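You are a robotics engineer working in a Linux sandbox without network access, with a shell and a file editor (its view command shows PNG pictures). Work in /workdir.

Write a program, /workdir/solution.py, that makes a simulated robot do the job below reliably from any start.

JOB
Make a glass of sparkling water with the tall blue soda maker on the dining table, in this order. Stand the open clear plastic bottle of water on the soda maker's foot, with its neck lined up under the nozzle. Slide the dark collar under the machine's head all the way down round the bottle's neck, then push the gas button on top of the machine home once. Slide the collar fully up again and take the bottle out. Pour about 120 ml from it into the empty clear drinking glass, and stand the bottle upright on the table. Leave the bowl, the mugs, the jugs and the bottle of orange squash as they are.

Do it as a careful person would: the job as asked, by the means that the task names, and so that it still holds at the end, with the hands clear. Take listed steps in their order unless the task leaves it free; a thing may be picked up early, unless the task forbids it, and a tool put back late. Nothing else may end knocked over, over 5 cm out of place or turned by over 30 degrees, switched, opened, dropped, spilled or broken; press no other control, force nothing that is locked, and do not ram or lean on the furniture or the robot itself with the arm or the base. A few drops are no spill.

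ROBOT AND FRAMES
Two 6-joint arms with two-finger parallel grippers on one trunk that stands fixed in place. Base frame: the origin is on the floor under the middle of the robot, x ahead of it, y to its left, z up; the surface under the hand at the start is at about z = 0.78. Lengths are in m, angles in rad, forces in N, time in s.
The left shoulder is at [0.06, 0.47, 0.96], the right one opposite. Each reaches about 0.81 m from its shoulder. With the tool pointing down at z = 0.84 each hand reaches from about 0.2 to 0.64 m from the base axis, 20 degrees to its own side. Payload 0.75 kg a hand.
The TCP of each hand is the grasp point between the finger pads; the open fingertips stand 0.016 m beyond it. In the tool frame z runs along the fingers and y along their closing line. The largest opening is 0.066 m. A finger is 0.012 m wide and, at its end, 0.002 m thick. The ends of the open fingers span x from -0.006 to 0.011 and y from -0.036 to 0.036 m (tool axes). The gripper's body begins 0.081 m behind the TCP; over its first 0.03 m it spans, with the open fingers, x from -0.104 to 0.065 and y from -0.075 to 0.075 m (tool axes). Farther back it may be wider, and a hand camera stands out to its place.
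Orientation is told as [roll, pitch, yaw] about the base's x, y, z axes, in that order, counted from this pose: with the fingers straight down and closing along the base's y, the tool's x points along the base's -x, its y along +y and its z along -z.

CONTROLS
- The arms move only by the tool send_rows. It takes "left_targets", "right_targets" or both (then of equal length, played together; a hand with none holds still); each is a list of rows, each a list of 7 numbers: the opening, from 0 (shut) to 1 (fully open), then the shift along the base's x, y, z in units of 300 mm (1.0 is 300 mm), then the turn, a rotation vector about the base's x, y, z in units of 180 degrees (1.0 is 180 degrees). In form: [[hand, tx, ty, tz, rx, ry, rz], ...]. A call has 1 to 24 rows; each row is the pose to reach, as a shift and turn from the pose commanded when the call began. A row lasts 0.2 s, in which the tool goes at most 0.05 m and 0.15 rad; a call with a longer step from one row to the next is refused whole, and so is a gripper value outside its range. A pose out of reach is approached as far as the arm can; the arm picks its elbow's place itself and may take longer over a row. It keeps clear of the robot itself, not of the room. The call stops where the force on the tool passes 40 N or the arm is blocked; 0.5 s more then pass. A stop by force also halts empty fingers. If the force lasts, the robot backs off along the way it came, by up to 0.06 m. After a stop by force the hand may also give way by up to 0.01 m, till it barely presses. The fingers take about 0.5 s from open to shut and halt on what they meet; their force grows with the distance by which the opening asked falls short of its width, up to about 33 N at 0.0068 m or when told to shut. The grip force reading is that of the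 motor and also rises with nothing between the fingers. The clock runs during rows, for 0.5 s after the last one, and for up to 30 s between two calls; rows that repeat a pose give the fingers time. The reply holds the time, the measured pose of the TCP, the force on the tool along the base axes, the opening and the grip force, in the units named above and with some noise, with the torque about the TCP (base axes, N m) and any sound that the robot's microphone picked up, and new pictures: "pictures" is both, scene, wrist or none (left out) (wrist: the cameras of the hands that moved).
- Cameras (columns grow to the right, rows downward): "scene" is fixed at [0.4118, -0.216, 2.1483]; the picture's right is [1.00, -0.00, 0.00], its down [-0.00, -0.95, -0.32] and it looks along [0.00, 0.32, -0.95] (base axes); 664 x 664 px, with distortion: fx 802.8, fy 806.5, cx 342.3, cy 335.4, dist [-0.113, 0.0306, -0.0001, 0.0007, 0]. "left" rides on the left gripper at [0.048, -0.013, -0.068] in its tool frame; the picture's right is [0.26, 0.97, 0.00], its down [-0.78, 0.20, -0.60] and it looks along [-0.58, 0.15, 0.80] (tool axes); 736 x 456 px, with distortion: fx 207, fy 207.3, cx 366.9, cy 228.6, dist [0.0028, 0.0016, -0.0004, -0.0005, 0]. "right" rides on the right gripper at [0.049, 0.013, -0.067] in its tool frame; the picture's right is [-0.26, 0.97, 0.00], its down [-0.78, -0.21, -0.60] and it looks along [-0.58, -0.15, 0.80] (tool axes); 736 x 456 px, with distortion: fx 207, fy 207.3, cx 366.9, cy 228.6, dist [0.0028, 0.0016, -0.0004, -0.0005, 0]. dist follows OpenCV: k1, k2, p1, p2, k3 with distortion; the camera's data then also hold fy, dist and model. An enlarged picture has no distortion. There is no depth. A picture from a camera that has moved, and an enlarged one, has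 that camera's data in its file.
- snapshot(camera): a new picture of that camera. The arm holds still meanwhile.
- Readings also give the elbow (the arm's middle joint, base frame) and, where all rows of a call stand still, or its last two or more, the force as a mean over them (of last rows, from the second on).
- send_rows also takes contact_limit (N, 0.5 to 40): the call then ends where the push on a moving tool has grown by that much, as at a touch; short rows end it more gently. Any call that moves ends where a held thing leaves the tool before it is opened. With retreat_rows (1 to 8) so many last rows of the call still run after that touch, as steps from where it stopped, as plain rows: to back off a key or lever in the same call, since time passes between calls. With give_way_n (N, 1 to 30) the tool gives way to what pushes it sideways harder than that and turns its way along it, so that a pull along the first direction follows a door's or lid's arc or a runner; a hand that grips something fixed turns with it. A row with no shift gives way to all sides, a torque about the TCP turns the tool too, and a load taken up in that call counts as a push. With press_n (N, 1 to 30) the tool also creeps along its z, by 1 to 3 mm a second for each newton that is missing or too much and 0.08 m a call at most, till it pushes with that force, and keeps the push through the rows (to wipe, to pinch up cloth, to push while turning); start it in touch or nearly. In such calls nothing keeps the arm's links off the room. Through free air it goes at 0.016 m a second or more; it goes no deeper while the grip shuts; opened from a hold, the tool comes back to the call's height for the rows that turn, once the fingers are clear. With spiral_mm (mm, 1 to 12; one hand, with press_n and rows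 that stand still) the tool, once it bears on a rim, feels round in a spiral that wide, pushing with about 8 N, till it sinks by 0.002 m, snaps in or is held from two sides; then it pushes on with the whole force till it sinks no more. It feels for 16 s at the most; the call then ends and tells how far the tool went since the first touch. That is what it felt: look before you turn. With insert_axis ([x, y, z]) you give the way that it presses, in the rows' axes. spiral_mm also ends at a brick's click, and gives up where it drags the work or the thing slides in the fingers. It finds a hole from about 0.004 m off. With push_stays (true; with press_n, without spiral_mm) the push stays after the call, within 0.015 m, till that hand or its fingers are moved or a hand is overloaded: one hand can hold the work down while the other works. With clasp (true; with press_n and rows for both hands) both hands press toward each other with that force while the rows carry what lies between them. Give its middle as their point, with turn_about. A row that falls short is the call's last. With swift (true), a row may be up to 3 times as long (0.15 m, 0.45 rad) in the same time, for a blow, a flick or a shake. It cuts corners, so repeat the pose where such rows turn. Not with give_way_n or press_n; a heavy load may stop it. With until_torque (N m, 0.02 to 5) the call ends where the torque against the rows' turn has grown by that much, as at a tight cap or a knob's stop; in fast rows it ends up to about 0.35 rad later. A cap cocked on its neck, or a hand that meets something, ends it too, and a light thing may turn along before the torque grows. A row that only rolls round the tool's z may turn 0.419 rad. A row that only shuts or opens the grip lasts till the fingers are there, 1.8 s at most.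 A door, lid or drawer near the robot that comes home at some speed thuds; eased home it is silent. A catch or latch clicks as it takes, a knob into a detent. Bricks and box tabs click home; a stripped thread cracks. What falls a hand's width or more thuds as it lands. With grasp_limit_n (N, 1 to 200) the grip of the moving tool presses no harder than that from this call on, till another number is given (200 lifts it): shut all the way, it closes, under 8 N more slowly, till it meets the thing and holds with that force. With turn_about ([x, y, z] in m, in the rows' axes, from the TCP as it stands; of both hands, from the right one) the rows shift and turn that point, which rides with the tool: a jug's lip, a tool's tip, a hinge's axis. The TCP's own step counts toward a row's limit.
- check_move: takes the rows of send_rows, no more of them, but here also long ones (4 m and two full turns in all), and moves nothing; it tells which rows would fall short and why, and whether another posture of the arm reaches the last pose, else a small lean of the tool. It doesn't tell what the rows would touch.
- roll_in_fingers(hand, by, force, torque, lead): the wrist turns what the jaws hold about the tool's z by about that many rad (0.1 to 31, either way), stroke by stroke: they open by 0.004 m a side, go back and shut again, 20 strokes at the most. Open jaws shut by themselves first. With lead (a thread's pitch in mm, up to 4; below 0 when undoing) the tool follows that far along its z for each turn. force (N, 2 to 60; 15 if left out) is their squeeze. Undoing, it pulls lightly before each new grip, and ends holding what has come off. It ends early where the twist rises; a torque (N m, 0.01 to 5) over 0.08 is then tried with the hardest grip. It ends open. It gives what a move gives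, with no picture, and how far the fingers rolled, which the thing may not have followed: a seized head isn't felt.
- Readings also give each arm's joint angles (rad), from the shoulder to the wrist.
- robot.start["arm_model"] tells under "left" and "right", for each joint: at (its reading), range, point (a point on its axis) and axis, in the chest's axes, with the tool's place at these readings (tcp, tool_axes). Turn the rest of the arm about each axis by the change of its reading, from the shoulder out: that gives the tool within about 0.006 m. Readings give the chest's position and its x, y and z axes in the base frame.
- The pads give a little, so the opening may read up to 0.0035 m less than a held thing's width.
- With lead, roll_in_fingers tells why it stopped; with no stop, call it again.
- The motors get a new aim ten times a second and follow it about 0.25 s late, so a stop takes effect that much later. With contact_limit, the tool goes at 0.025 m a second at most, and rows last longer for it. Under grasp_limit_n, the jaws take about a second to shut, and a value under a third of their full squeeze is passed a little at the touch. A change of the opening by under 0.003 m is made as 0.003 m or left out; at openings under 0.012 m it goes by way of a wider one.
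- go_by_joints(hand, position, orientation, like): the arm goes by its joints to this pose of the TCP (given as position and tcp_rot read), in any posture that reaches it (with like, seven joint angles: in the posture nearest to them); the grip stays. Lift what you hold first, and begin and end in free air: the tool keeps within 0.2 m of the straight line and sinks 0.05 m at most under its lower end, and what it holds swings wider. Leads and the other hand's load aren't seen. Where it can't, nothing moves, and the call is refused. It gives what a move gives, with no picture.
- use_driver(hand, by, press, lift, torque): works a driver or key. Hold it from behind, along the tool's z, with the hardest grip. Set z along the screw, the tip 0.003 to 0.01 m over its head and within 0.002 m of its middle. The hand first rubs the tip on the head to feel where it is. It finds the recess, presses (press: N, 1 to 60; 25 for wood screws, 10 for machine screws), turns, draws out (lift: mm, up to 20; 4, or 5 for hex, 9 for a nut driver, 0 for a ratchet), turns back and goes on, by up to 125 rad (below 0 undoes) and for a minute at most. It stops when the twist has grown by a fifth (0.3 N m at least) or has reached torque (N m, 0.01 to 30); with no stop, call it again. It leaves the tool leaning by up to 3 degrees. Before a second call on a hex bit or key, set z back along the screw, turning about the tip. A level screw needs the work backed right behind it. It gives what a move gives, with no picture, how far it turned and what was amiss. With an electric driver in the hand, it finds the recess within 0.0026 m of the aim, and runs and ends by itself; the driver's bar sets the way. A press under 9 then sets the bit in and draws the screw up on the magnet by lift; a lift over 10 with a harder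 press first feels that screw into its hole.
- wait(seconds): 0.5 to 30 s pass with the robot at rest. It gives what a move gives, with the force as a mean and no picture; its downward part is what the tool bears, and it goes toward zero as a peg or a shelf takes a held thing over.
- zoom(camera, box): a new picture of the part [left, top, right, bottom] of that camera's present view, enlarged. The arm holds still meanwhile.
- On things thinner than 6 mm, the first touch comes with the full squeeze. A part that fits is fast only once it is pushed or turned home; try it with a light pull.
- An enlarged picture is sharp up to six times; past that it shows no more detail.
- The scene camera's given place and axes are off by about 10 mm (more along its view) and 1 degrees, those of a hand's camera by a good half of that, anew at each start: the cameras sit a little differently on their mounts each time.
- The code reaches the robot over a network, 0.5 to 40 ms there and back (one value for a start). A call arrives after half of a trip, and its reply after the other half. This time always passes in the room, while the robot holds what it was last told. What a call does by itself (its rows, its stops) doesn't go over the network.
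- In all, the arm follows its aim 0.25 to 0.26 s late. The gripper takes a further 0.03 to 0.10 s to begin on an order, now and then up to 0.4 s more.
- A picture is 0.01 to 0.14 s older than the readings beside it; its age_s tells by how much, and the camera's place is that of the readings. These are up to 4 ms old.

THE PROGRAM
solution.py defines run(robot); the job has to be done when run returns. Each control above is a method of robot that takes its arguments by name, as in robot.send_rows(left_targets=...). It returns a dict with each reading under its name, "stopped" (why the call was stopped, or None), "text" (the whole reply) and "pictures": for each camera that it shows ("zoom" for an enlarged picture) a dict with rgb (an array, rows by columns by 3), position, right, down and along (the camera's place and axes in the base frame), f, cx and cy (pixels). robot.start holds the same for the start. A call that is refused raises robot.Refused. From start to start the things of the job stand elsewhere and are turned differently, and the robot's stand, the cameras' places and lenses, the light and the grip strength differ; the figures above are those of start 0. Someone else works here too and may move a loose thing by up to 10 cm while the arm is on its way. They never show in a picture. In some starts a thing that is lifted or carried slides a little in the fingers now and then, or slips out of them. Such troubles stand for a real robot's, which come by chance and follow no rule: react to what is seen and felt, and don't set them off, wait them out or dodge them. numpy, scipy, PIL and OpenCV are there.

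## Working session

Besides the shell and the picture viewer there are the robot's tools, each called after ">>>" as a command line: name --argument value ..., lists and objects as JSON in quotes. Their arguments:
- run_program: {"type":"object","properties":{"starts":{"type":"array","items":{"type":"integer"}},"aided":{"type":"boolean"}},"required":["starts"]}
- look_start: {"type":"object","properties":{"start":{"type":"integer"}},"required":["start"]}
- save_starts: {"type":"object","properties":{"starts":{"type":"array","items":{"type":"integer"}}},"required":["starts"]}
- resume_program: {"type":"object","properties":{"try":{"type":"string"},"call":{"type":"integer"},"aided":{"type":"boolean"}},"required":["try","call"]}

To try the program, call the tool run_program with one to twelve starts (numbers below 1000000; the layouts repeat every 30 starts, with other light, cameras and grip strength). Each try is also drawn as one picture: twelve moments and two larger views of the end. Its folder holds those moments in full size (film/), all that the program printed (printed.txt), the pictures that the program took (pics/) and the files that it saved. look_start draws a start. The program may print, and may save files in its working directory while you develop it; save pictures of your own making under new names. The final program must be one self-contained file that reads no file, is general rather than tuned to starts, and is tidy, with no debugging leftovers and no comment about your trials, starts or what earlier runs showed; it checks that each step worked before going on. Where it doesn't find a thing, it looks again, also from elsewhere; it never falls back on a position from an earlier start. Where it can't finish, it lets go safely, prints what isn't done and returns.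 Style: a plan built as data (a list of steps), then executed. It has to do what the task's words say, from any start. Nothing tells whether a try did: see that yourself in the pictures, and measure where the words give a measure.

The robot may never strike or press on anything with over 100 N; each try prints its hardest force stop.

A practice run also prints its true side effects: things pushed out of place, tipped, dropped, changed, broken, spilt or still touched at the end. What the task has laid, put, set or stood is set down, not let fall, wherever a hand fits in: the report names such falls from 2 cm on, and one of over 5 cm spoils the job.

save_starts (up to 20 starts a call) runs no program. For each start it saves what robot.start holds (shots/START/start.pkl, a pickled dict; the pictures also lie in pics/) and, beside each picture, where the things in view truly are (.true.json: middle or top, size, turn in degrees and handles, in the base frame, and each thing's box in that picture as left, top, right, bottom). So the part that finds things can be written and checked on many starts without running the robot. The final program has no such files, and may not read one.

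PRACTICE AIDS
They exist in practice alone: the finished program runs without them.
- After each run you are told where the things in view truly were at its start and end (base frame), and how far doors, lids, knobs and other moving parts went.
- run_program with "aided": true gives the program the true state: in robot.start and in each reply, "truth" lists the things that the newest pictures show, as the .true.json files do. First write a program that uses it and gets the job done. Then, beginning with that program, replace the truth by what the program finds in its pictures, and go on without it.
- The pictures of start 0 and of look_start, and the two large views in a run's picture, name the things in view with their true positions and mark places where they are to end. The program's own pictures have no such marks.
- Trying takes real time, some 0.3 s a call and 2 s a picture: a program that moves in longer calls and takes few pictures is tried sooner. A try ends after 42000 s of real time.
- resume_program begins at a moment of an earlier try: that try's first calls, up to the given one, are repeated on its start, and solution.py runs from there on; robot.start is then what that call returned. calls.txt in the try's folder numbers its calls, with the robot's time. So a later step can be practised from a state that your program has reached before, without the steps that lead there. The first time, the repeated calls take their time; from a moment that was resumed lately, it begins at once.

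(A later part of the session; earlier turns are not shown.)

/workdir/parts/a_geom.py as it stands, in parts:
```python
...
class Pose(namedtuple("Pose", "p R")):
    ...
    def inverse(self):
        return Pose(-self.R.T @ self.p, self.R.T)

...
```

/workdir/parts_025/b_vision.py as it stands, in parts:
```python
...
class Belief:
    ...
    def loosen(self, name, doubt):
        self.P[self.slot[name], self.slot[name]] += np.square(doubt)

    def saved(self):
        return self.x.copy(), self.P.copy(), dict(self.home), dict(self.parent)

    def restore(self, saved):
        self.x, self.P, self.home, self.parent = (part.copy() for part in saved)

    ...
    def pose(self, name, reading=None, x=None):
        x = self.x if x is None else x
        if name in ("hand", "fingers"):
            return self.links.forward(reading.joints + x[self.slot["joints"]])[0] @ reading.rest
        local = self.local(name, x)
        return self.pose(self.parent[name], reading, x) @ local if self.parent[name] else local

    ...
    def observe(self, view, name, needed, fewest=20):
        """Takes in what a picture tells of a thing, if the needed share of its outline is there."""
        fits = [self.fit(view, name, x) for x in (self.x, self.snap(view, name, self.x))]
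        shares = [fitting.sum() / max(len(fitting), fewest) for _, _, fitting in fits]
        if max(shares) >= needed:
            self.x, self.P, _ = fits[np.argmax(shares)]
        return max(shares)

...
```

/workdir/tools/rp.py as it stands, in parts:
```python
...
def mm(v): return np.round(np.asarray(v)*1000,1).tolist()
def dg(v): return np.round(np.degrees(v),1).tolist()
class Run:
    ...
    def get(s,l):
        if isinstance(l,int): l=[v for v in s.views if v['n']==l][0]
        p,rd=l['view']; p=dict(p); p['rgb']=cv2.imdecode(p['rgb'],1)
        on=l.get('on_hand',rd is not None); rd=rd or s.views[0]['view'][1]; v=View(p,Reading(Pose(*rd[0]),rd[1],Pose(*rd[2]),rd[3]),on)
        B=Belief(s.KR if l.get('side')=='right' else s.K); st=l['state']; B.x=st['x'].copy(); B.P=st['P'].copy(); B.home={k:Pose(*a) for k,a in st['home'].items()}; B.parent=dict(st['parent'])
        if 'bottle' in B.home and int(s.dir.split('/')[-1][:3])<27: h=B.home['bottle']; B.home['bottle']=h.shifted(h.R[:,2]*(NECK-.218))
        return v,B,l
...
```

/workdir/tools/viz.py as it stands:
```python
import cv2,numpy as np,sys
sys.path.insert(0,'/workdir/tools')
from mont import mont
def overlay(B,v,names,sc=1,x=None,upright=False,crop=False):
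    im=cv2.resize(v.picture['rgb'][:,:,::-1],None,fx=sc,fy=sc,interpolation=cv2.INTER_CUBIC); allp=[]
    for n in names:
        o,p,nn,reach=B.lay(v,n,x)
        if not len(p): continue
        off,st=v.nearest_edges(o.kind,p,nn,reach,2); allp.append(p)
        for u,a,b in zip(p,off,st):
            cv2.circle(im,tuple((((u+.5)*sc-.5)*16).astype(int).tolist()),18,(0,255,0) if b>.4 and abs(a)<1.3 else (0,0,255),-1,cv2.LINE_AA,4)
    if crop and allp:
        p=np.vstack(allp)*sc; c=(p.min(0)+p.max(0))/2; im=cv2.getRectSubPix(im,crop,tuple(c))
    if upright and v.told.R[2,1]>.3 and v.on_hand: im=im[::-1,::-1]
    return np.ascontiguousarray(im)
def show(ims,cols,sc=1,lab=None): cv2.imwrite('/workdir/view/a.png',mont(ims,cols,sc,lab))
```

View /workdir/view/a.png

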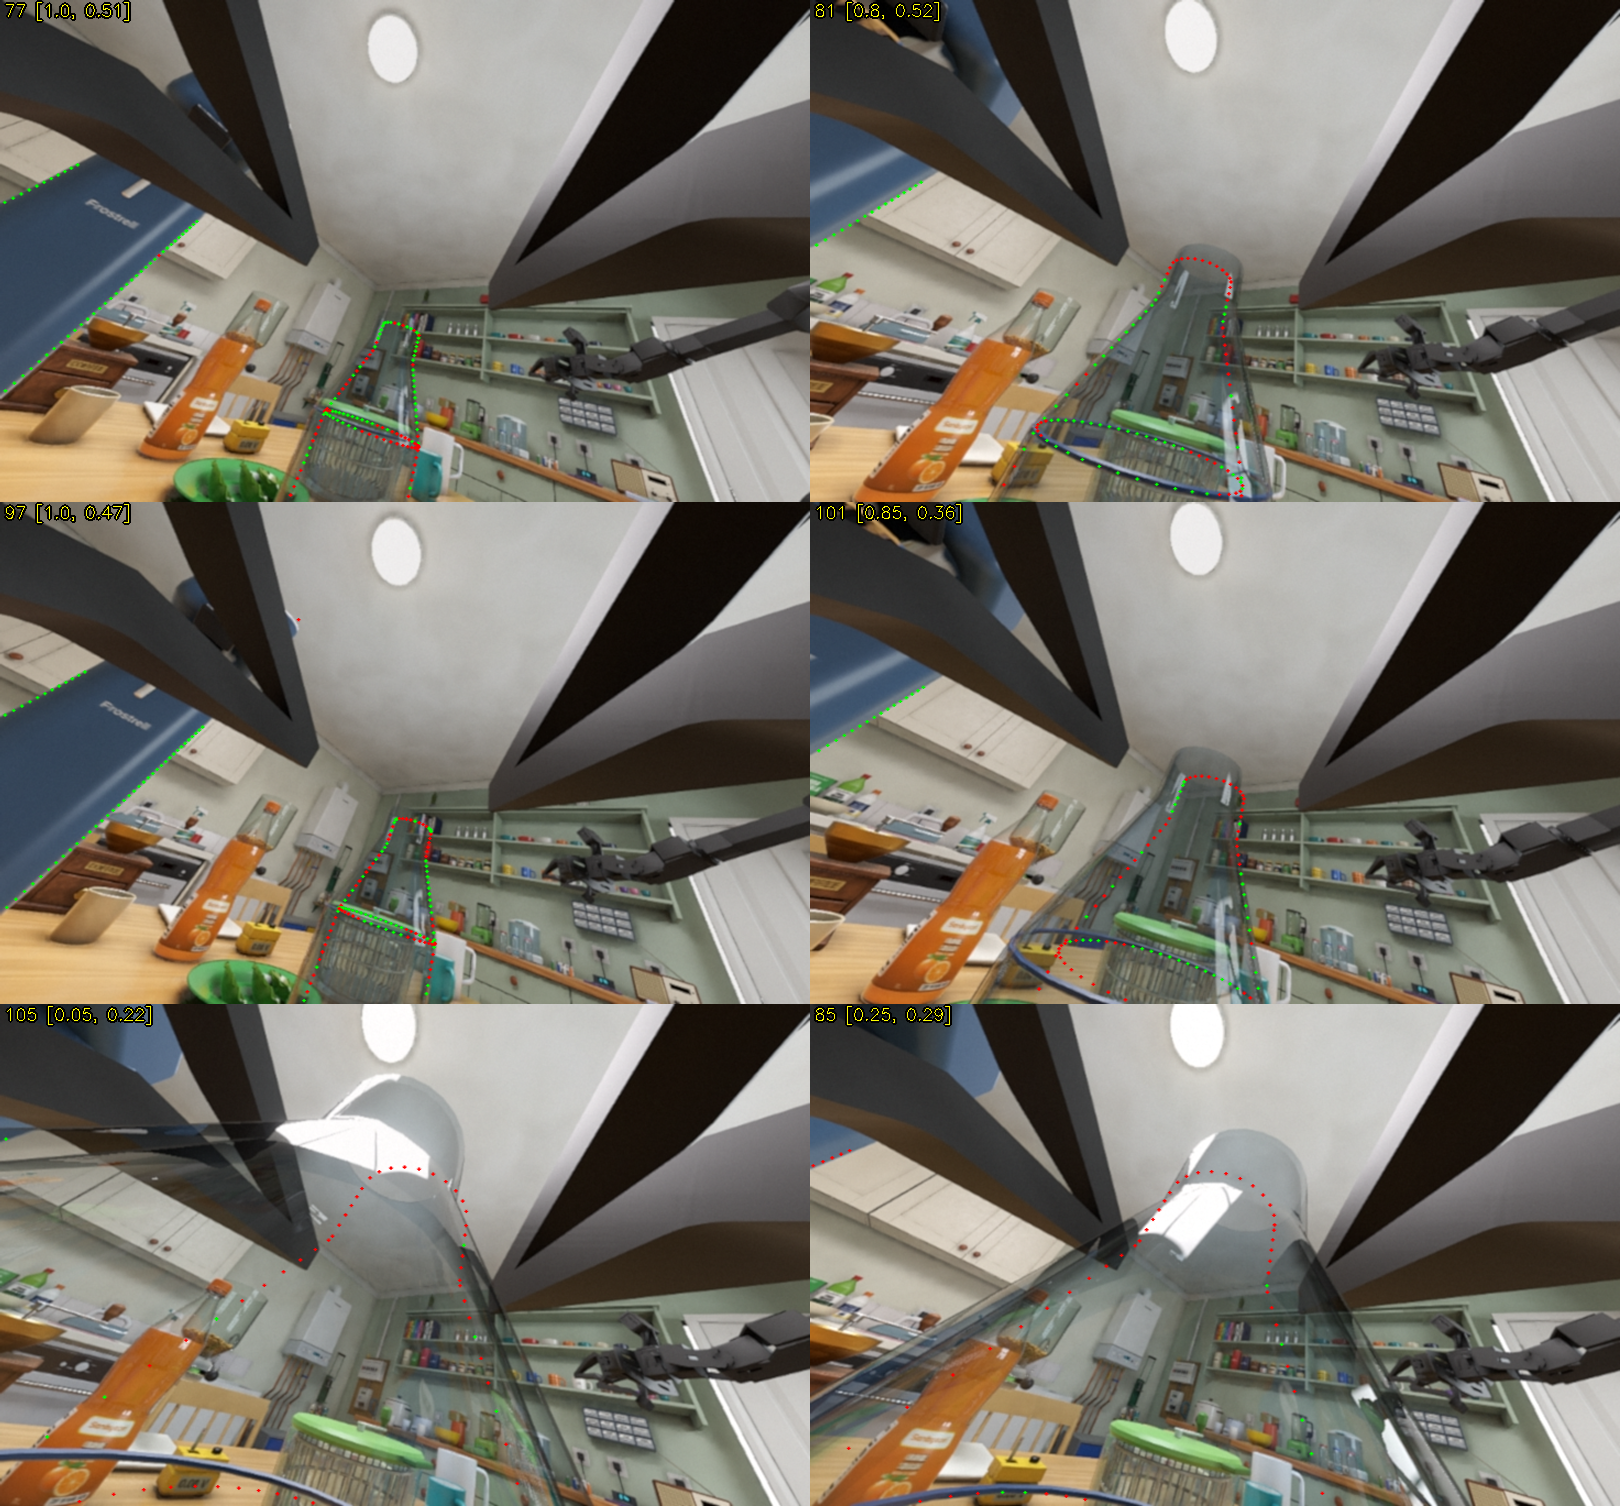

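```bash
cd /workdir; cat > tools/t_b.py <<'E'
import sys; sys.path.insert(0,'/workdir/tools')
from rp import *
R=Run(sys.argv[1])
def rel(B,v):
    f=lambda x:(B.pose('hand',v.reading,x).inverse()@B.pose('bottle',v.reading,x)).p
    J=np.array([(f(B.x+1e-6*e)-f(B.x))/1e-6 for e in np.eye(len(B.x))]).T
    return f"{mm(f(B.x))}±{mm(np.sqrt(np.diag(J@B.P@J.T)))}"
for n in sys.argv[2:]:
    v,B,l=R.get(int(n)); o=f"{n} prior {rel(B,v)} j{dg(B.x[B.slot['joints']])}"
    s=B.observe(v,'machine',.33); o+=f"\n    machine {s:.2f} {rel(B,v)} j{dg(B.x[B.slot['joints']])}"
    sv=B.saved(); s=B.observe(v,'bottle',.33); o+=f"\n    bottle {s:.2f} {rel(B,v)}"
    B.restore(sv); B.loosen('bottle',[.01,.01,.004,0,0,0]); s=B.observe(v,'bottle',.33); o+=f"   loose {s:.2f} {rel(B,v)}"
    print(o)
E
python3 tools/t_b.py 025_start10 77 81 85 97 101 105; grep -v '^$' runs/025_start10/printed.txt | grep "look ('bottle" | sed -n '12,40p' | cut -c1-100 | head -20
```

```text
77 prior [4.3, -3.0, 159.3]±[22.2, 18.8, 9.0] j[2.0, -3.3, 2.6, -1.6, 2.0, -1.7]
    machine 1.00 [4.2, 2.6, 155.7]±[10.7, 6.2, 7.0] j[2.1, -3.0, 1.8, -2.6, 2.7, -0.8]
    bottle 0.51 [-6.5, 9.6, 171.0]±[0.9, 0.9, 1.6]   loose 0.53 [-6.8, 10.1, 175.3]±[0.9, 0.8, 1.6]
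81 prior [5.5, 1.0, 67.6]±[9.3, 8.6, 5.0] j[1.9, -4.6, 4.4, -4.0, 3.0, 2.0]
    machine 0.80 [4.5, -0.5, 68.0]±[6.1, 5.0, 4.8] j[1.8, -4.6, 4.5, -4.0, 3.1, 2.0]
    bottle 0.52 [-2.4, 11.9, 62.4]±[0.4, 0.4, 0.6]   loose 0.71 [-4.6, 6.7, 50.6]±[0.3, 0.3, 0.4]
85 prior [6.2, -0.7, 0.6]±[4.4, 3.8, 1.5] j[3.1, -3.1, 4.2, -2.4, 2.0, 0.5]
    machine 0.25 [6.2, -0.7, 0.6]±[4.4, 3.8, 1.5] j[3.1, -3.1, 4.2, -2.4, 2.0, 0.5]
    bottle 0.29 [6.2, -0.7, 0.6]±[4.4, 3.8, 1.5]   loose 0.31 [6.2, -0.7, 0.6]±[5.9, 10.7, 10.1]
97 prior [4.6, -0.6, 159.7]±[18.0, 15.3, 7.2] j[2.0, -5.3, 4.3, -3.7, 2.1, -0.6]
    machine 1.00 [1.0, 0.4, 158.7]±[8.7, 3.7, 5.1] j[1.9, -5.1, 4.1, -4.0, 2.5, -0.3]
    bottle 0.47 [-13.0, -0.5, 165.2]±[0.8, 0.8, 1.6]   loose 0.36 [9.5, 20.6, 190.0]±[1.0, 1.0, 2.2]
101 prior [4.6, 1.7, 67.3]±[8.8, 8.0, 4.8] j[1.5, -4.1, 5.2, -5.2, 1.7, 1.8]
    machine 0.85 [4.7, 0.8, 67.4]±[5.5, 4.4, 4.5] j[1.4, -4.1, 5.2, -5.1, 1.7, 1.8]
    bottle 0.36 [1.9, 2.8, 67.2]±[0.4, 0.4, 1.1]   loose 0.57 [-0.8, 6.6, 46.1]±[0.4, 0.3, 0.6]
105 prior [4.6, -1.0, -0.0]±[4.7, 4.0, 1.7] j[1.5, -3.9, 5.4, -5.0, 1.3, 1.4]
    machine 0.05 [4.6, -1.0, -0.0]±[4.7, 4.0, 1.7] j[1.5, -3.9, 5.4, -5.0, 1.3, 1.4]
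    bottle 0.22 [4.6, -1.0, -0.0]±[4.7, 4.0, 1.7]   loose 0.29 [4.6, -1.0, -0.0]±[6.2, 10.8, 10.1]
   97 look ('bottle',) -> 1.0 [1.0, 0.49] base [-199.5, -203.1, 0.2] bottle true [-199.0, -199.0, 11
   101 look ('bottle',) -> 1.0 [0.85, 0.38] base [-197.6, -199.5, 0.1] bottle true [-199.0, -199.0, 
   105 look ('bottle',) -> 0.0 [0.05, 0.24] base [-197.6, -199.5, 0.1] bottle true [-199.0, -199.0, 
   117 look ('bottle',) -> 1.0 [0.98, 0.52] base [-192.5, -199.9, 0.1] bottle true [-199.0, -199.0, 
   122 look ('bottle',) -> 1.0 [0.85, 0.43] base [-199.8, -197.0, 0.1] bottle true [-199.0, -199.0, 
   126 look ('bottle',) -> 0.0 [0.1, 0.25] base [-199.8, -197.0, 0.1] bottle true [-199.0, -199.0, 1
   138 look ('bottle',) -> 1.0 [0.98, 0.52] base [-195.8, -196.3, 0.1] bottle true [-199.0, -199.0, 
   143 look ('bottle',) -> 1.0 [1.0, 0.44] base [-196.0, -191.8, 0.1] bottle true [-199.0, -199.0, 1
   147 look ('bottle',) -> 0.0 [0.35, 0.3] base [-196.1, -191.7, 0.1] bottle true [-199.0, -199.0, 1
   159 look ('bottle',) -> 1.0 [1.0, 0.47] base [-199.0, -195.8, 0.1] bottle true [-199.0, -199.0, 1
   163 look ('bottle',) -> 1.0 [1.0, 0.75] base [-200.7, -194.5, 0.1] bottle true [-199.0, -199.0, 1
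   167 look ('bottle',) -> 1.0 [0.0, 0.78] base [-200.8, -194.3, 0.1] bottle true [-199.0, -199.0, 1
   172 look ('bottle',) -> 1.0 [0.0, 0.8] base [-202.4, -191.2, 21.5] held [-1.8, 0.3, 0.5] [0.5, 0.
   176 look ('bottle',) -> 1.0 [0.86, 0.75] base [-192.3, -95.7, 29.7] held [-2.7, 0.6, 0.2] [0.6, 1
   178 look ('bottle',) -> 1.0 [0.68, 0.82] base [-178.2, -1.1, 25.4] held [-2.1, 0.6, 0.6] [0.8, 0.
   180 look ('bottle',) -> 1.0 [0.86, 0.8] base [-172.2, 85.9, 28.8] held [-2.2, 0.6, 0.4] [0.8, 0.9
   183 look ('bottle',) -> 1.0 [0.62, 0.69] base [-184.7, 29.0, 48.8] held [-2.9, 0.5, 1.2] [0.9, 1.
   188 look ('bottle',) -> 1.0 [0.76, 0.8] base [-186.0, 5.1, 66.2] held [-2.3, 0.4, 0.7] [0.9, 0.8]
   190 look ('bottle',) -> 1.0 [0.81, 0.72] base [-188.5, 0.2, 73.6] held [-2.5, 0.2, 0.8] [0.7, 1.3
   191 look ('bottle',) -> 1.0 [0.8, 0.67] base [-189.1, 1.2, 71.4] held [-2.1, 0.5, 0.7] [0.2, 1.4]
```

```bash
cd /workdir && wc -l parts/* && cat parts/a_geom.py parts/b_vision.py
```

```text
  334 parts/a_geom.py
  256 parts/b_vision.py
  207 parts/c_arm.py
  103 parts/d_eyes.py
   91 parts/dev0.py
    5 parts/dev_after.py
   88 parts/dev_log.py
    1 parts/dev_pour.py
  365 parts/e_job.py
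   65 parts/f_pour.py
  119 parts/test1.py
   40 parts/z_plan.py
 1674 total
"""Makes a glass of sparkling water with the soda maker, using the left arm.

Models of the fingers, the soda maker, the bottle and the glass are fitted to
edges in the pictures. One Kalman filter holds their places together with the
errors of the cameras and of the arm's readings. PLAN, at the end, lists the
steps. Lengths are in m, angles in rad, volumes in ml.
"""
from collections import namedtuple

import cv2
import numpy as np
from scipy.spatial import ConvexHull
from scipy.spatial.transform import Rotation

UP = np.array([0.0, 0.0, 1.0])
TABLE = 0.78
FINGERS_DOWN = np.diag([-1.0, 1.0, -1.0])
deg = np.radians

# The soda maker: origin on the table under the nozzle, x towards its back.
Box = namedtuple("Box", "low high round")
FOOT = Box((-0.08, -0.065, 0.0), (0.1504, 0.065, 0.015), 0.0072)
COLUMN = Box((0.0643, -0.0532, 0.01), (0.1463, 0.0532, 0.40), 0.0264)
HEAD = Box((-0.0402, -0.0502, 0.353), (0.1457, 0.0502, 0.452), 0.0177)
TAB = Box((-0.064, -0.0175, 0.339), (-0.027, 0.0175, 0.344), 0.002)
TAB_GRIP = np.array([-0.062, 0.0, 0.3415])
COLLAR_RADIUS, COLLAR_FOOT, COLLAR_TRAVEL = 0.0295, 0.328, 0.095
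NOZZLE_RADIUS, NOZZLE_TIP = 0.003, 0.2565
BUTTON, BUTTON_RADIUS = np.array([0.02, 0.0, 0.459]), 0.0177
DISPLAY_HALF_WIDTH, DISPLAY_LOW, DISPLAY_HIGH = 0.0253, 0.3975, 0.414

# Turned shapes, as (radius, height) from the base up. The bottle's origin is
# the point in its neck that the fingers close on.
NECK = 0.213
BOTTLE = ((0.0383, -NECK), (0.0383, 0.150 - NECK), (0.0185, 0.204 - NECK), (0.0181, 0.228 - NECK))
BOTTLE_RING = (0.0384, 0.150 - NECK)
GLASS = ((0.0285, 0.0), (0.035, 0.095))
GLASS_INSIDE = ((0.0266, 0.005), (0.0328, 0.095))

# Edges of a finger in tool axes (y counted outwards from its pad), each with
# the side on which the air lies.
FINGER_EDGES = (
    ((0.0001, -0.0002, 0.0157), (-0.0178, 0.0046, -0.035), (0, -1, 0)),
    ((0.0001, -0.0002, 0.0157), (0.0075, -0.0001, 0.0159), (0, -1, 0)),
    ((0.00996, 0.0022, 0.015), (0.01545, 0.0137, -0.012), (1, 0, 0)),
)
FINGER_HULL = ConvexHull([(-0.001, -0.001, 0.017), (0.009, -0.001, 0.017), (0.011, 0.003, 0.016),
                          (0.022, 0.034, -0.035), (-0.036, 0.005, -0.085), (-0.036, 0.045, -0.085),
                          (0.026, 0.005, -0.085), (0.027, 0.045, -0.085)]).equations
FINGERTIP = np.array([0.0075, 0.0, 0.016])  # the corner that pushes the button
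RAIL = Box((-0.03, -0.1, -0.1), (0.0, 0.1, -0.052), 0.0)
WRIST = Box((-0.06, -0.055, -0.3), (0.075, 0.055, -0.052), 0.0)


class Failed(Exception):
    """A step could not be done."""


# ---------------------------------------------------------------- geometry

def turn(vector):
    return cv2.Rodrigues(np.asarray(vector, float))[0]


def turn_between(a, b):
    """Rotation vector, in base axes, that takes orientation a to b."""
    return Rotation.from_matrix(b @ a.T).as_rotvec()


def unit(v):
    return v / (np.linalg.norm(v, axis=-1, keepdims=True) + 1e-12)


def flat(v):
    """Length over the table."""
    return np.hypot(v[..., 0], v[..., 1])


def gap_to(box, points):
    """Distance over the table from points to a box."""
    return flat(points - np.clip(points, box.low, box.high))


def squared_up(axes):
    u, _, vt = np.linalg.svd(np.array(axes, float).T)
    return u @ vt


def direction(heading):
    return np.array([np.cos(heading), np.sin(heading), 0.0])


def heading_of(v):
    return np.arctan2(v[1], v[0])


def attitude(heading, pitch=0.0, roll=0.0):
    """Tool axes for fingers along a heading, pitched down from level.

    With no roll the camera is underneath and the fingers close sideways.
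    """
    return (turn(heading * UP) @ turn([0, pitch - np.pi / 2, 0])
            @ FINGERS_DOWN @ turn(roll * UP))


class Pose(namedtuple("Pose", "p R")):
    """A place and axes."""

    def __matmul__(self, other):
        return Pose(self.p + self.R @ other.p, self.R @ other.R)

    def inverse(self):
        return Pose(-self.R.T @ self.p, self.R.T)

    def place(self, points):
        return np.asarray(points) @ self.R.T + self.p

    def nudged(self, twist):
        return Pose(self.p + twist[:3], turn(twist[3:]) @ self.R)

    def shifted(self, shift):
        return Pose(self.p + shift, self.R)

    def twist_to(self, other):
        return np.r_[other.p - self.p, turn_between(self.R, other.R)]


def standing(x, y, height=0.0):
    return Pose(np.array([x, y, TABLE + height]), np.eye(3))


def tool_reading(reply, side):
    axes = Rotation.from_euler("xyz", reply[f"{side}_tcp_rot"]).as_matrix()
    return Pose(np.array(reply[f"{side}_position"], float), axes @ FINGERS_DOWN)


# Ways to reach a pose: the joints that move, and the weight of each part of the miss.
Mode = namedtuple("Mode", "joints weights")
FREELY = Mode((1, 1, 1, 1, 1, 1), (1, 1, 1, 0.3, 0.3, 0.3))
IN_PLANE = Mode((1, 1, 1, 0, 1, 1), (1, 1, 1, 0.3, 0.3, 0))  # no forearm roll, any heading
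BY_FOREARM = Mode((1, 0, 1, 0, 1, 0), (1, 1, 1, 0, 0, 0))    # the shoulder rests, any pitch


class Linkage:
    """Kinematics of an arm, over its six moving joints."""

    def __init__(self, start, side):
        self.side, self.outwards, model = side, {"left": 1, "right": -1}[side], start["arm_model"][side]
        chest = Pose(np.array(start["chest position"]), squared_up(start["chest axes"]))
        self.moving = np.flatnonzero(np.ptp(model["range"], axis=1) > 0)
        self.rest = np.array(model["at"])[self.moving]
        self.limits = np.array(model["range"])[self.moving]
        self.points = chest.place(model["point"])[self.moving]
        self.axes = unit(np.array(model["axis"])[self.moving]) @ chest.R.T
        self.tool = chest @ Pose(np.array(model["tcp"]), squared_up(model["tool_axes"]))
        self.shoulder = self.points[1]

    def joints(self, reply):
        return np.array(reply[f"{self.side}_joint angles"])[self.moving]

    def forward(self, q):
        """The tool's pose and its Jacobian."""
        link, points, axes = Pose(np.zeros(3), np.eye(3)), [], []
        for point, axis, angle in zip(self.points, self.axes, q - self.rest):
            points.append(link.place(point))
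            axes.append(link.R @ axis)
            swing = turn(axis * angle)
            link = link @ Pose(point - swing @ point, swing)
        tool = link @ self.tool
        return tool, np.vstack([np.cross(axes, tool.p - points).T, np.transpose(axes)])

    def solve(self, goal, q, mode=FREELY):
        """Joint angles near q for a pose, and how far they miss it."""
        weights = np.array(mode.weights)
        for _ in range(80):
            tool, jacobian = self.forward(q)
            if mode is IN_PLANE:
                veer = heading_of(tool.R[:, 2]) - heading_of(goal.R[:, 2])
                goal = Pose(goal.p, turn(veer * UP) @ goal.R)
            miss, jacobian = tool.twist_to(goal) * weights, jacobian * np.outer(weights, mode.joints)
            if np.linalg.norm(miss) < 1e-4:
                break
            step = jacobian.T @ np.linalg.solve(jacobian @ jacobian.T + 2e-4 * np.eye(6), miss)
            q = np.clip(q + step / max(1.0, np.abs(step).max() / 0.3), *self.limits.T)
        return q, np.linalg.norm(miss)

    def heading_to(self, point):
        return heading_of(point - self.shoulder)

    def reach_to(self, points):
        return flat(points - self.shoulder)


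# ---------------------------------------------------------------- outlines

class Outline(namedtuple("Outline", "points along outward kind")):
    """Points on the edges that a thing shows, and what kind of edge each is."""

    def only(self, keep):
        return Outline(*(part[keep] for part in self))


def joined(outlines):
    return Outline(*map(np.concatenate, zip(*outlines)))


def line(a, b, outward, kind, spacing):
    a, b = np.asarray(a, float), np.asarray(b, float)
    n = max(2, int(np.linalg.norm(b - a) / spacing))
    points = a + np.outer((np.arange(n) + 0.5) / n, b - a)
    return Outline(points, np.tile(unit(b - a), (n, 1)),
                   np.tile(np.asarray(outward, float), (n, 1)), np.full(n, kind))


def circle(radius, height, kind, lean=0.0, count=48):
    angles = np.arange(count) * 2 * np.pi / count
    radial = np.c_[np.cos(angles), np.sin(angles), np.zeros(count)]
    return Outline(radius * radial + height * UP, np.cross(UP, radial),
                   radial + lean * UP, np.full(count, kind))


def box_outline(box, eye, kind, spacing):
    low, high = np.add(box.low, box.round), np.subtract(box.high, box.round)
    edges = []
    for a, b, c in ((0, 1, 2), (1, 2, 0), (2, 0, 1)):
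        for side_b, side_c in ((-1, -1), (-1, 1), (1, -1), (1, 1)):
            start = low.copy()
            start[b], start[c] = (high if side_b > 0 else low)[b], (high if side_c > 0 else low)[c]
            end = start.copy()
            end[a] = high[a]
            sight = (eye - start)[[b, c]]
            spread = np.arccos(min(1.0, box.round / np.linalg.norm(sight)))
            for angle in heading_of(sight) + spread * np.array([-1, 1]):
                normal = np.zeros(3)
                normal[b], normal[c] = np.cos(angle), np.sin(angle)
                if normal[b] * side_b >= 0 and normal[c] * side_c >= 0:
                    bulge = box.round * normal
                    edges.append(line(start + bulge, end + bulge, normal, kind, spacing))
    return joined(edges)


def flank_outline(profile, eye, kind, spacing):
    """The straight side edges of a turned shape."""
    edges = [circle(0, 0, kind).only(slice(0))]
    for (r0, z0), (r1, z1) in zip(profile, profile[1:]):
        reach = (r0 + (r1 - r0) / (z1 - z0) * (eye[2] - z0)) / np.hypot(eye[0], eye[1])
        if abs(reach) < 1:
            for side in (-1, 1):
                radial = direction(heading_of(eye) + side * np.arccos(reach))
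                edges.append(line(r0 * radial + z0 * UP, r1 * radial + z1 * UP, radial, kind, spacing))
    return joined(edges)


def turned_outline(profile, eye, kind, spacing):
    """Side edges, and the arcs where a face seen meets a face turned away."""
    edges = [flank_outline(profile, eye, kind, spacing)]
    corners = np.array([(0, profile[0][1]), *profile, (0, profile[-1][1])])
    runs = unit(np.diff(corners, axis=0))
    for (radius, height), below, above in zip(profile, runs, runs[1:]):
        if below[0] * above[1] - below[1] * above[0] > 0:
            lean = -(below[0] + above[0]) / (below[1] + above[1])
            arc = circle(radius, height, kind, lean, int(2 * np.pi * radius / spacing))
            sight = eye - arc.points
            out, up = (sight[:, :2] * arc.outward[:, :2]).sum(1), sight[:, 2]
            edges.append(arc.only((out * below[1] - up * below[0]) * (out * above[1] - up * above[0]) < 0))
    return joined(edges)


def crosses(planes, points, eye, reach=1.0):
    """Whether the sight lines meet a convex body, up to reach times the points' distance."""
    start, rate = planes[:, :3] @ eye + planes[:, 3], (points - eye) @ planes[:, :3].T + 1e-12
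    enter = np.where(rate < 0, -start / rate, 0).max(1)
    leave = np.where(rate > 0, -start / rate, reach).min(1)
    return np.maximum(enter, 0) < np.minimum(leave, reach)


def box_planes(box):
    margin = 0.25 * box.round
    return np.r_[np.c_[-np.eye(3), np.add(box.low, margin)], np.c_[np.eye(3), np.subtract(margin, box.high)]]


def behind_fingers(points, eye, opening):
    """Whether the gripper hides these points; all is given in tool axes."""
    pad = np.array([0, opening / 2, 0])
    hidden = [crosses(FINGER_HULL, points * mirror - pad, eye * mirror - pad) for mirror in ((1, 1, 1), (1, -1, 1))]
    return np.any(hidden, axis=0) | crosses(box_planes(RAIL), points, eye)


def machine_outline(eye):
    body, edges = (FOOT, COLUMN, HEAD), []
    for box in body:
        edge = box_outline(box, eye, "blue", 0.006)
        covered = [crosses(box_planes(other), edge.points, eye, 9.0) for other in body if other is not box]
        edges.append(edge.only(~np.any(covered, axis=0)))
    if eye[2] > BUTTON[2] + 0.05:
        rim = circle(BUTTON_RADIUS, 0.0, "pale", count=24)
        rim = rim._replace(points=rim.points + BUTTON)
        edges.append(rim.only(rim.outward @ (eye - BUTTON) < 0))
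    if (HEAD.low[0] - eye[0]) > 0.3 * np.linalg.norm(eye - (HEAD.low[0], 0, DISPLAY_LOW)):
        x, y = HEAD.low[0], DISPLAY_HALF_WIDTH
        for side, z in ((-1, DISPLAY_LOW), (1, DISPLAY_HIGH)):
            edges.append(line((x, -y, z), (x, y, z), side * UP, "pale", 0.005))
            edges.append(line((x, side * y, DISPLAY_LOW), (x, side * y, DISPLAY_HIGH), (0, side, 0), "pale", 0.005))
    return joined(edges)


def collar_outline(eye):
    nozzle = ((NOZZLE_RADIUS, NOZZLE_TIP), (NOZZLE_RADIUS, COLLAR_FOOT - 0.02))
    tab = box_outline(TAB, eye, "dark", 0.002)
    return joined([tab.only(tab.points[:, 0] < -COLLAR_RADIUS - 0.003),
                   flank_outline(nozzle, eye, "any", 0.005)])


def bottle_outline(eye):
    """From the side, glancing light makes the bottle's wall seem thinner than from above."""
    swell = (0.0011 * (eye[2] > 0.5), 0)
    return joined([turned_outline(np.add(BOTTLE, swell), eye, "clear", 0.004),
                   circle(*np.add(BOTTLE_RING, swell), "ring")])


def glass_outline(eye):
    """From above the glass shows its rim; from the side, its mirroring floor."""
    rim = circle(GLASS[-1][0] - 0.0012, GLASS[-1][1], "rim", count=96)
    floor = circle(*GLASS_INSIDE[0], "faint")
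    return joined([flank_outline(GLASS, eye, "faint", 0.004), rim if eye[2] > 0.6 * flat(eye) else floor])


def fingers_outline(opening):
    edges = []
    for side in (-1, 1):
        mirror, pad = np.array([1, side, 1]), np.array([0, side * opening / 2, 0])
        edges += [line(mirror * a + pad, mirror * b + pad, mirror * air, "dark", 0.002)
                  for a, b, air in FINGER_EDGES]
    return joined(edges)


OUTLINES = {"machine": machine_outline, "collar": collar_outline,
            "bottle": bottle_outline, "glass": glass_outline}


# ---------------------------------------------------------------- pictures

def blueness(rgb):
    return np.clip((rgb[..., 2] - rgb[..., 0]) / (rgb[..., 2] + rgb[..., 0] + 20), -0.1, 0.2)


def edge_strength(kind, inner, middle, outer):
    """How much three colours across a place look like an edge; 1 is plain."""
    if kind in ("blue", "pale", "any"):
        contrast = np.linalg.norm(inner - outer, axis=-1) / 25
        bluer = (blueness(inner) - blueness(outer)) / 0.05
        return contrast * np.clip({"blue": bluer, "pale": -bluer, "any": 1}[kind], -1, 1)
    if kind == "dark":
        inner, outer = inner.mean(-1), outer.mean(-1)
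        return (outer - inner) / 25 * np.clip((170 - inner) / 30, 0, 1) * np.clip((outer - 30) / 30, 0, 1)
    if kind == "rim":
        inner, middle, outer = (rgb[..., 0] - rgb[..., 2] for rgb in (inner, middle, outer))
        return (np.minimum(inner, outer) - middle) / 6
    if kind == "ring":
        inner, outer = middle, np.minimum(inner, outer)
    darker = 2 * (outer - inner) / (outer + inner + 30)
    return darker[..., 0] / {"clear": 0.10, "faint": 0.04, "ring": 0.12}[kind]


class View:
    """A picture from the hand's camera or the scene camera, with the arm's readings."""

    def __init__(self, picture, reading, on_hand):
        self.picture, self.reading, self.on_hand = picture, reading, on_hand
        self.told = Pose(np.array(picture["position"], float),
                         squared_up([picture["right"], picture["down"], picture["along"]]))
        self.rgb = np.asarray(picture["rgb"], np.float32)
        self.size = np.array(self.rgb.shape[1::-1])
        self.blurred = {}

    def project(self, seen):
        """Pixels of points that are given in the camera's axes."""
        pic = self.picture
        depth = np.maximum(seen[..., 2], 1e-3)
        x, y = seen[..., 0] / depth, seen[..., 1] / depth
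        if "dist" in pic:
            k1, k2, p1, p2, k3 = pic["dist"]
            r2 = np.minimum(x * x + y * y, 1.5 * ((self.size / 2 / pic["f"]) ** 2).sum())
            bulge = 1 + r2 * (k1 + r2 * (k2 + r2 * k3))
            x, y = (x * bulge + 2 * p1 * x * y + p2 * (r2 + 2 * x * x),
                    y * bulge + 2 * p2 * x * y + p1 * (r2 + 2 * y * y))
        return np.stack([pic["cx"] + pic["f"] * x, pic["cy"] + pic.get("fy", pic["f"]) * y], -1)

    def shows(self, pixels):
        return np.all((pixels > 2) & (pixels < self.size - 3), axis=-1)

    def colours(self, pixels, blur=0.6):
        if blur not in self.blurred:
            self.blurred[blur] = cv2.GaussianBlur(self.rgb, (0, 0), blur)
        grid = np.clip(pixels, -9, 9999).astype(np.float32)
        return cv2.remap(self.blurred[blur], grid, None, cv2.INTER_LINEAR, borderMode=cv2.BORDER_REPLICATE)

    def lay(self, outline, relative):
        """The part of an outline in view, its pixels, outward normals and line widths."""
        seen = relative.place(outline.points)
        keep = (seen[:, 2] > 0.015) & self.shows(self.project(seen))
        keep &= (outline.kind != "ring") | (seen[:, 2] < 0.0015 * self.picture["f"])
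        outline, seen = outline.only(keep), seen[keep]
        pixels = self.project(seen)
        run = self.project(seen + 1e-4 * outline.along @ relative.R.T) - pixels
        away = self.project(seen + 1e-4 * outline.outward @ relative.R.T) - pixels
        normals = unit(run[:, ::-1] * (1, -1))
        normals *= np.where((normals * away).sum(1) < 0, -1, 1)[:, None]
        thin = np.isin(outline.kind, ("ring", "rim"))
        reach = np.where(thin, 1.5 + 0.0012 * self.picture["f"] / seen[:, 2], 1.0)
        return outline, pixels, normals, reach

    def strengths(self, kinds, pixels, normals, reach, blur=0.6):
        """Edge strengths for each outline point (rows) at its trial pixels (columns)."""
        tap = (normals * np.maximum(reach, 1.5 * blur)[:, None])[:, None]
        found = np.zeros(pixels.shape[:2])
        for kind in np.unique(kinds):
            rows = kinds == kind
            found[rows] = edge_strength(kind, *(self.colours(pixels[rows] + side * tap[rows], blur)
                                                for side in (-1, 0, 1)))
        return found * self.shows(pixels)

    def support(self, kinds, pixels, normals, reach, blur):
        """How well an outline is borne out at each trial place. Glass makes no strong edges."""
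        found = self.strengths(kinds, pixels, normals, reach, blur)
        opaque = np.isin(kinds, ("faint", "rim"))[:, None] & (np.abs(found) > 7)
        return np.where(opaque, -0.5, np.clip(found, -0.5, 1)).mean(0)

    def nearest_edges(self, kinds, pixels, normals, reach, window):
        """Distance of each point's edge along its normal, and its strength."""
        steps = np.arange(-window - 0.5, window + 0.6, 0.5)
        found = self.strengths(kinds, pixels[:, None] + normals[:, None] * steps[:, None], normals, reach)
        before, peak, after = found[:, :-2], found[:, 1:-1], found[:, 2:]
        steps = steps[1:-1]
        merit = np.clip(peak, 0, 1.5) * ((peak >= before) & (peak > after))
        best = np.arange(len(found)), (merit * np.exp(-0.7 * (steps / window) ** 2)).argmax(1)
        bend = np.minimum(before[best] - 2 * peak[best] + after[best], -1e-6)
        offset = steps[best[1]] + np.clip(0.25 * (before[best] - after[best]) / bend, -0.25, 0.25)
        return offset, np.minimum(merit[best], 1)


Reading = namedtuple("Reading", "tool joints rest opening")


# ---------------------------------------------------------------- the filter

class Belief:
    """Where everything is, as six corrections to each of a few frames."""

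    FRAMES = ("scene", "mount", "joints", "machine", "collar", "bottle", "glass")

    def __init__(self, links):
        self.links = links
        self.slot = {name: np.arange(6) + 6 * i for i, name in enumerate(self.FRAMES)}
        self.x = np.zeros(6 * len(self.FRAMES))
        self.P = np.eye(len(self.x))
        self.home, self.parent = {}, {}
        origin = Pose(np.zeros(3), np.eye(3))
        self.put("scene", origin, [0.012] * 3 + [0.015] * 3)
        self.put("mount", origin, [0.005] * 3 + [0.006] * 3)
        self.put("joints", origin, [0.03] * 6)
        self.put("collar", origin, [1e-4] * 6, "machine")

    def put(self, name, pose, doubt, parent=None):
        """Starts a frame afresh; its parent is the room, the hand or the machine."""
        slot = self.slot[name]
        self.home[name], self.parent[name] = pose, parent
        self.x[slot] = self.P[slot] = self.P[:, slot] = 0
        self.P[slot, slot] = np.square(doubt)

    def stand(self, name, pose, doubt):
        self.put(name, pose, [doubt, doubt, 3e-4, 1e-3, 1e-3, 0.1 if name == "machine" else 1e-3])

    def loosen(self, name, doubt):
        self.P[self.slot[name], self.slot[name]] += np.square(doubt)

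    def saved(self):
        return self.x.copy(), self.P.copy(), dict(self.home), dict(self.parent)

    def restore(self, saved):
        self.x, self.P, self.home, self.parent = (part.copy() for part in saved)

    def local(self, name, x=None):
        return self.home[name].nudged((self.x if x is None else x)[self.slot[name]])

    def pose(self, name, reading=None, x=None):
        x = self.x if x is None else x
        if name in ("hand", "fingers"):
            return self.links.forward(reading.joints + x[self.slot["joints"]])[0] @ reading.rest
        local = self.local(name, x)
        return self.pose(self.parent[name], reading, x) @ local if self.parent[name] else local

    def camera(self, view, x=None):
        x = self.x if x is None else x
        if not view.on_hand:
            return view.told.nudged(x[self.slot["scene"]])
        mount = (view.reading.tool.inverse() @ view.told).nudged(x[self.slot["mount"]])
        return self.pose("hand", view.reading, x) @ mount

    def relative(self, view, name, x=None):
        return self.camera(view, x).inverse() @ self.pose(name, view.reading, x)

    def lay(self, view, name, x=None):
        relative = self.relative(view, name, x)
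        if name == "fingers":
            return view.lay(fingers_outline(view.reading.opening), relative)
        return view.lay(self.unhidden(view, OUTLINES[name](relative.inverse().p), relative), relative)

    def unhidden(self, view, outline, relative):
        """The part of an outline that neither the hand nor the machine's head covers."""
        seen, camera = relative.place(outline.points), self.camera(view)
        lens = self.pose("hand", view.reading).inverse() @ camera
        hidden = behind_fingers(lens.place(seen), lens.p, view.reading.opening)
        if not view.on_hand:
            hidden |= crosses(box_planes(WRIST), lens.place(seen), lens.p)
            if "machine" in self.home:
                lens = self.pose("machine").inverse() @ camera
                hidden |= crosses(box_planes(HEAD), lens.place(seen), lens.p) & (outline.kind != "blue") & (outline.kind != "pale")
        return outline.only(~hidden)

    def slopes(self, view, name, points, x):
        """How the pixels of a thing's points move with each state."""
        frames = {"joints", "mount" if view.on_hand else "scene", name, self.parent.get(name)}
        pixels = view.project(self.relative(view, name, x).place(points))
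        slopes = np.zeros((len(points), 2, len(x)))
        for i in np.concatenate([self.slot[frame] for frame in frames & set(self.FRAMES)]):
            moved = x.copy()
            moved[i] += 1e-6
            slopes[..., i] = (view.project(self.relative(view, name, moved).place(points)) - pixels) / 1e-6
        return slopes

    def snap(self, view, name, x):
        """Tries the likeliest ways in which a thing may be off in the picture."""
        outline, pixels, normals, reach = self.lay(view, name, x)
        if len(pixels) < 12:
            return x
        root = np.linalg.cholesky(self.P)
        slopes = self.slopes(view, name, outline.points, x) @ root
        _, sizes, modes = np.linalg.svd(slopes.reshape(-1, len(x)), full_matrices=False)
        sizes, modes, step = sizes[:4] / np.sqrt(len(pixels)), modes[:4], 1.5
        while np.prod(2 * (3 * sizes / step).astype(int) + 1) > 15000:
            step *= 1.1
        counts = (3 * sizes / step).astype(int)
        trials = np.stack(np.meshgrid(*(np.arange(-n, n + 1) * step / size
                                        for n, size in zip(counts, sizes))), -1).reshape(-1, 4)
        few = slice(None, None, 1 + len(pixels) // 120)
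        moved = pixels[few, None] + np.swapaxes(slopes[few] @ modes.T @ trials.T, 1, 2)
        support = view.support(outline.kind[few], moved, normals[few], reach[few], round(0.6 * step))
        return x + root @ modes.T @ trials[(support - 0.004 * (trials ** 2).sum(1)).argmax()]

    def fit(self, view, name, x):
        """Fits an outline to edges: the new states, their covariance, and which of its points fit."""
        prior = np.linalg.inv(self.P)
        for window in (7, 5, 3, 2, 2):
            outline, pixels, normals, reach = self.lay(view, name, x)
            offsets, strength = view.nearest_edges(outline.kind, pixels, normals, reach, window)
            rows = np.einsum("nij,ni->nj", self.slopes(view, name, outline.points, x), normals)
            step, trust = np.zeros(len(x)), strength * (strength > 0.25)
            for scale in window * np.array([1.0, 0.5, 0.3, 0.3]):
                weights = trust / (1 + ((offsets - rows @ step) / scale) ** 2) / 1.5 ** 2
                information = prior + rows.T @ (rows * weights[:, None])
                step = np.linalg.solve(information, rows.T @ (weights * offsets) + prior @ (self.x - x))
            x = x + step
        covariance = np.linalg.inv(information)
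        return x, (covariance + covariance.T) / 2, (strength > 0.4) & (np.abs(offsets) < 1.3)

    def observe(self, view, name, needed, fewest=20):
        """Takes in what a picture tells of a thing, if the needed share of its outline is there."""
        fits = [self.fit(view, name, x) for x in (self.x, self.snap(view, name, self.x))]
        shares = [fitting.sum() / max(len(fitting), fewest) for _, _, fitting in fits]
        if max(shares) >= needed:
            self.x, self.P, _ = fits[np.argmax(shares)]
        return max(shares)

    def sweep(self, view, name, low, high, height=0.0, step=0.002, blur=0.6):
        """Tries a thing all over a part of the table: (support, pose), best first."""
        camera, found = self.camera(view).inverse(), []
        tiles = np.ceil(np.subtract(high, low) / 0.06).astype(int)
        size = np.subtract(high, low) / tiles
        shifts = np.stack(np.meshgrid(*(np.arange(-s / 2, s / 2, step) for s in size), [0.0]), -1).reshape(-1, 3)
        for tile in np.ndindex(*tiles):
            pose = standing(*(low + (np.array(tile) + 0.5) * size), height)
            relative = camera @ pose
            whole = OUTLINES[name](relative.inverse().p).only(slice(None, None, 2))
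            outline, _, normals, reach = view.lay(self.unhidden(view, whole, relative), relative)
            if len(reach) >= 0.3 * len(whole.kind):
                pixels = view.project(relative.place(outline.points)[:, None] + shifts @ camera.R.T)
                support = view.support(outline.kind, pixels, normals, reach, blur)
                found.append((support.max(), pose.shifted(shifts[support.argmax()])))
        return sorted(found, key=lambda entry: -entry[0])
```

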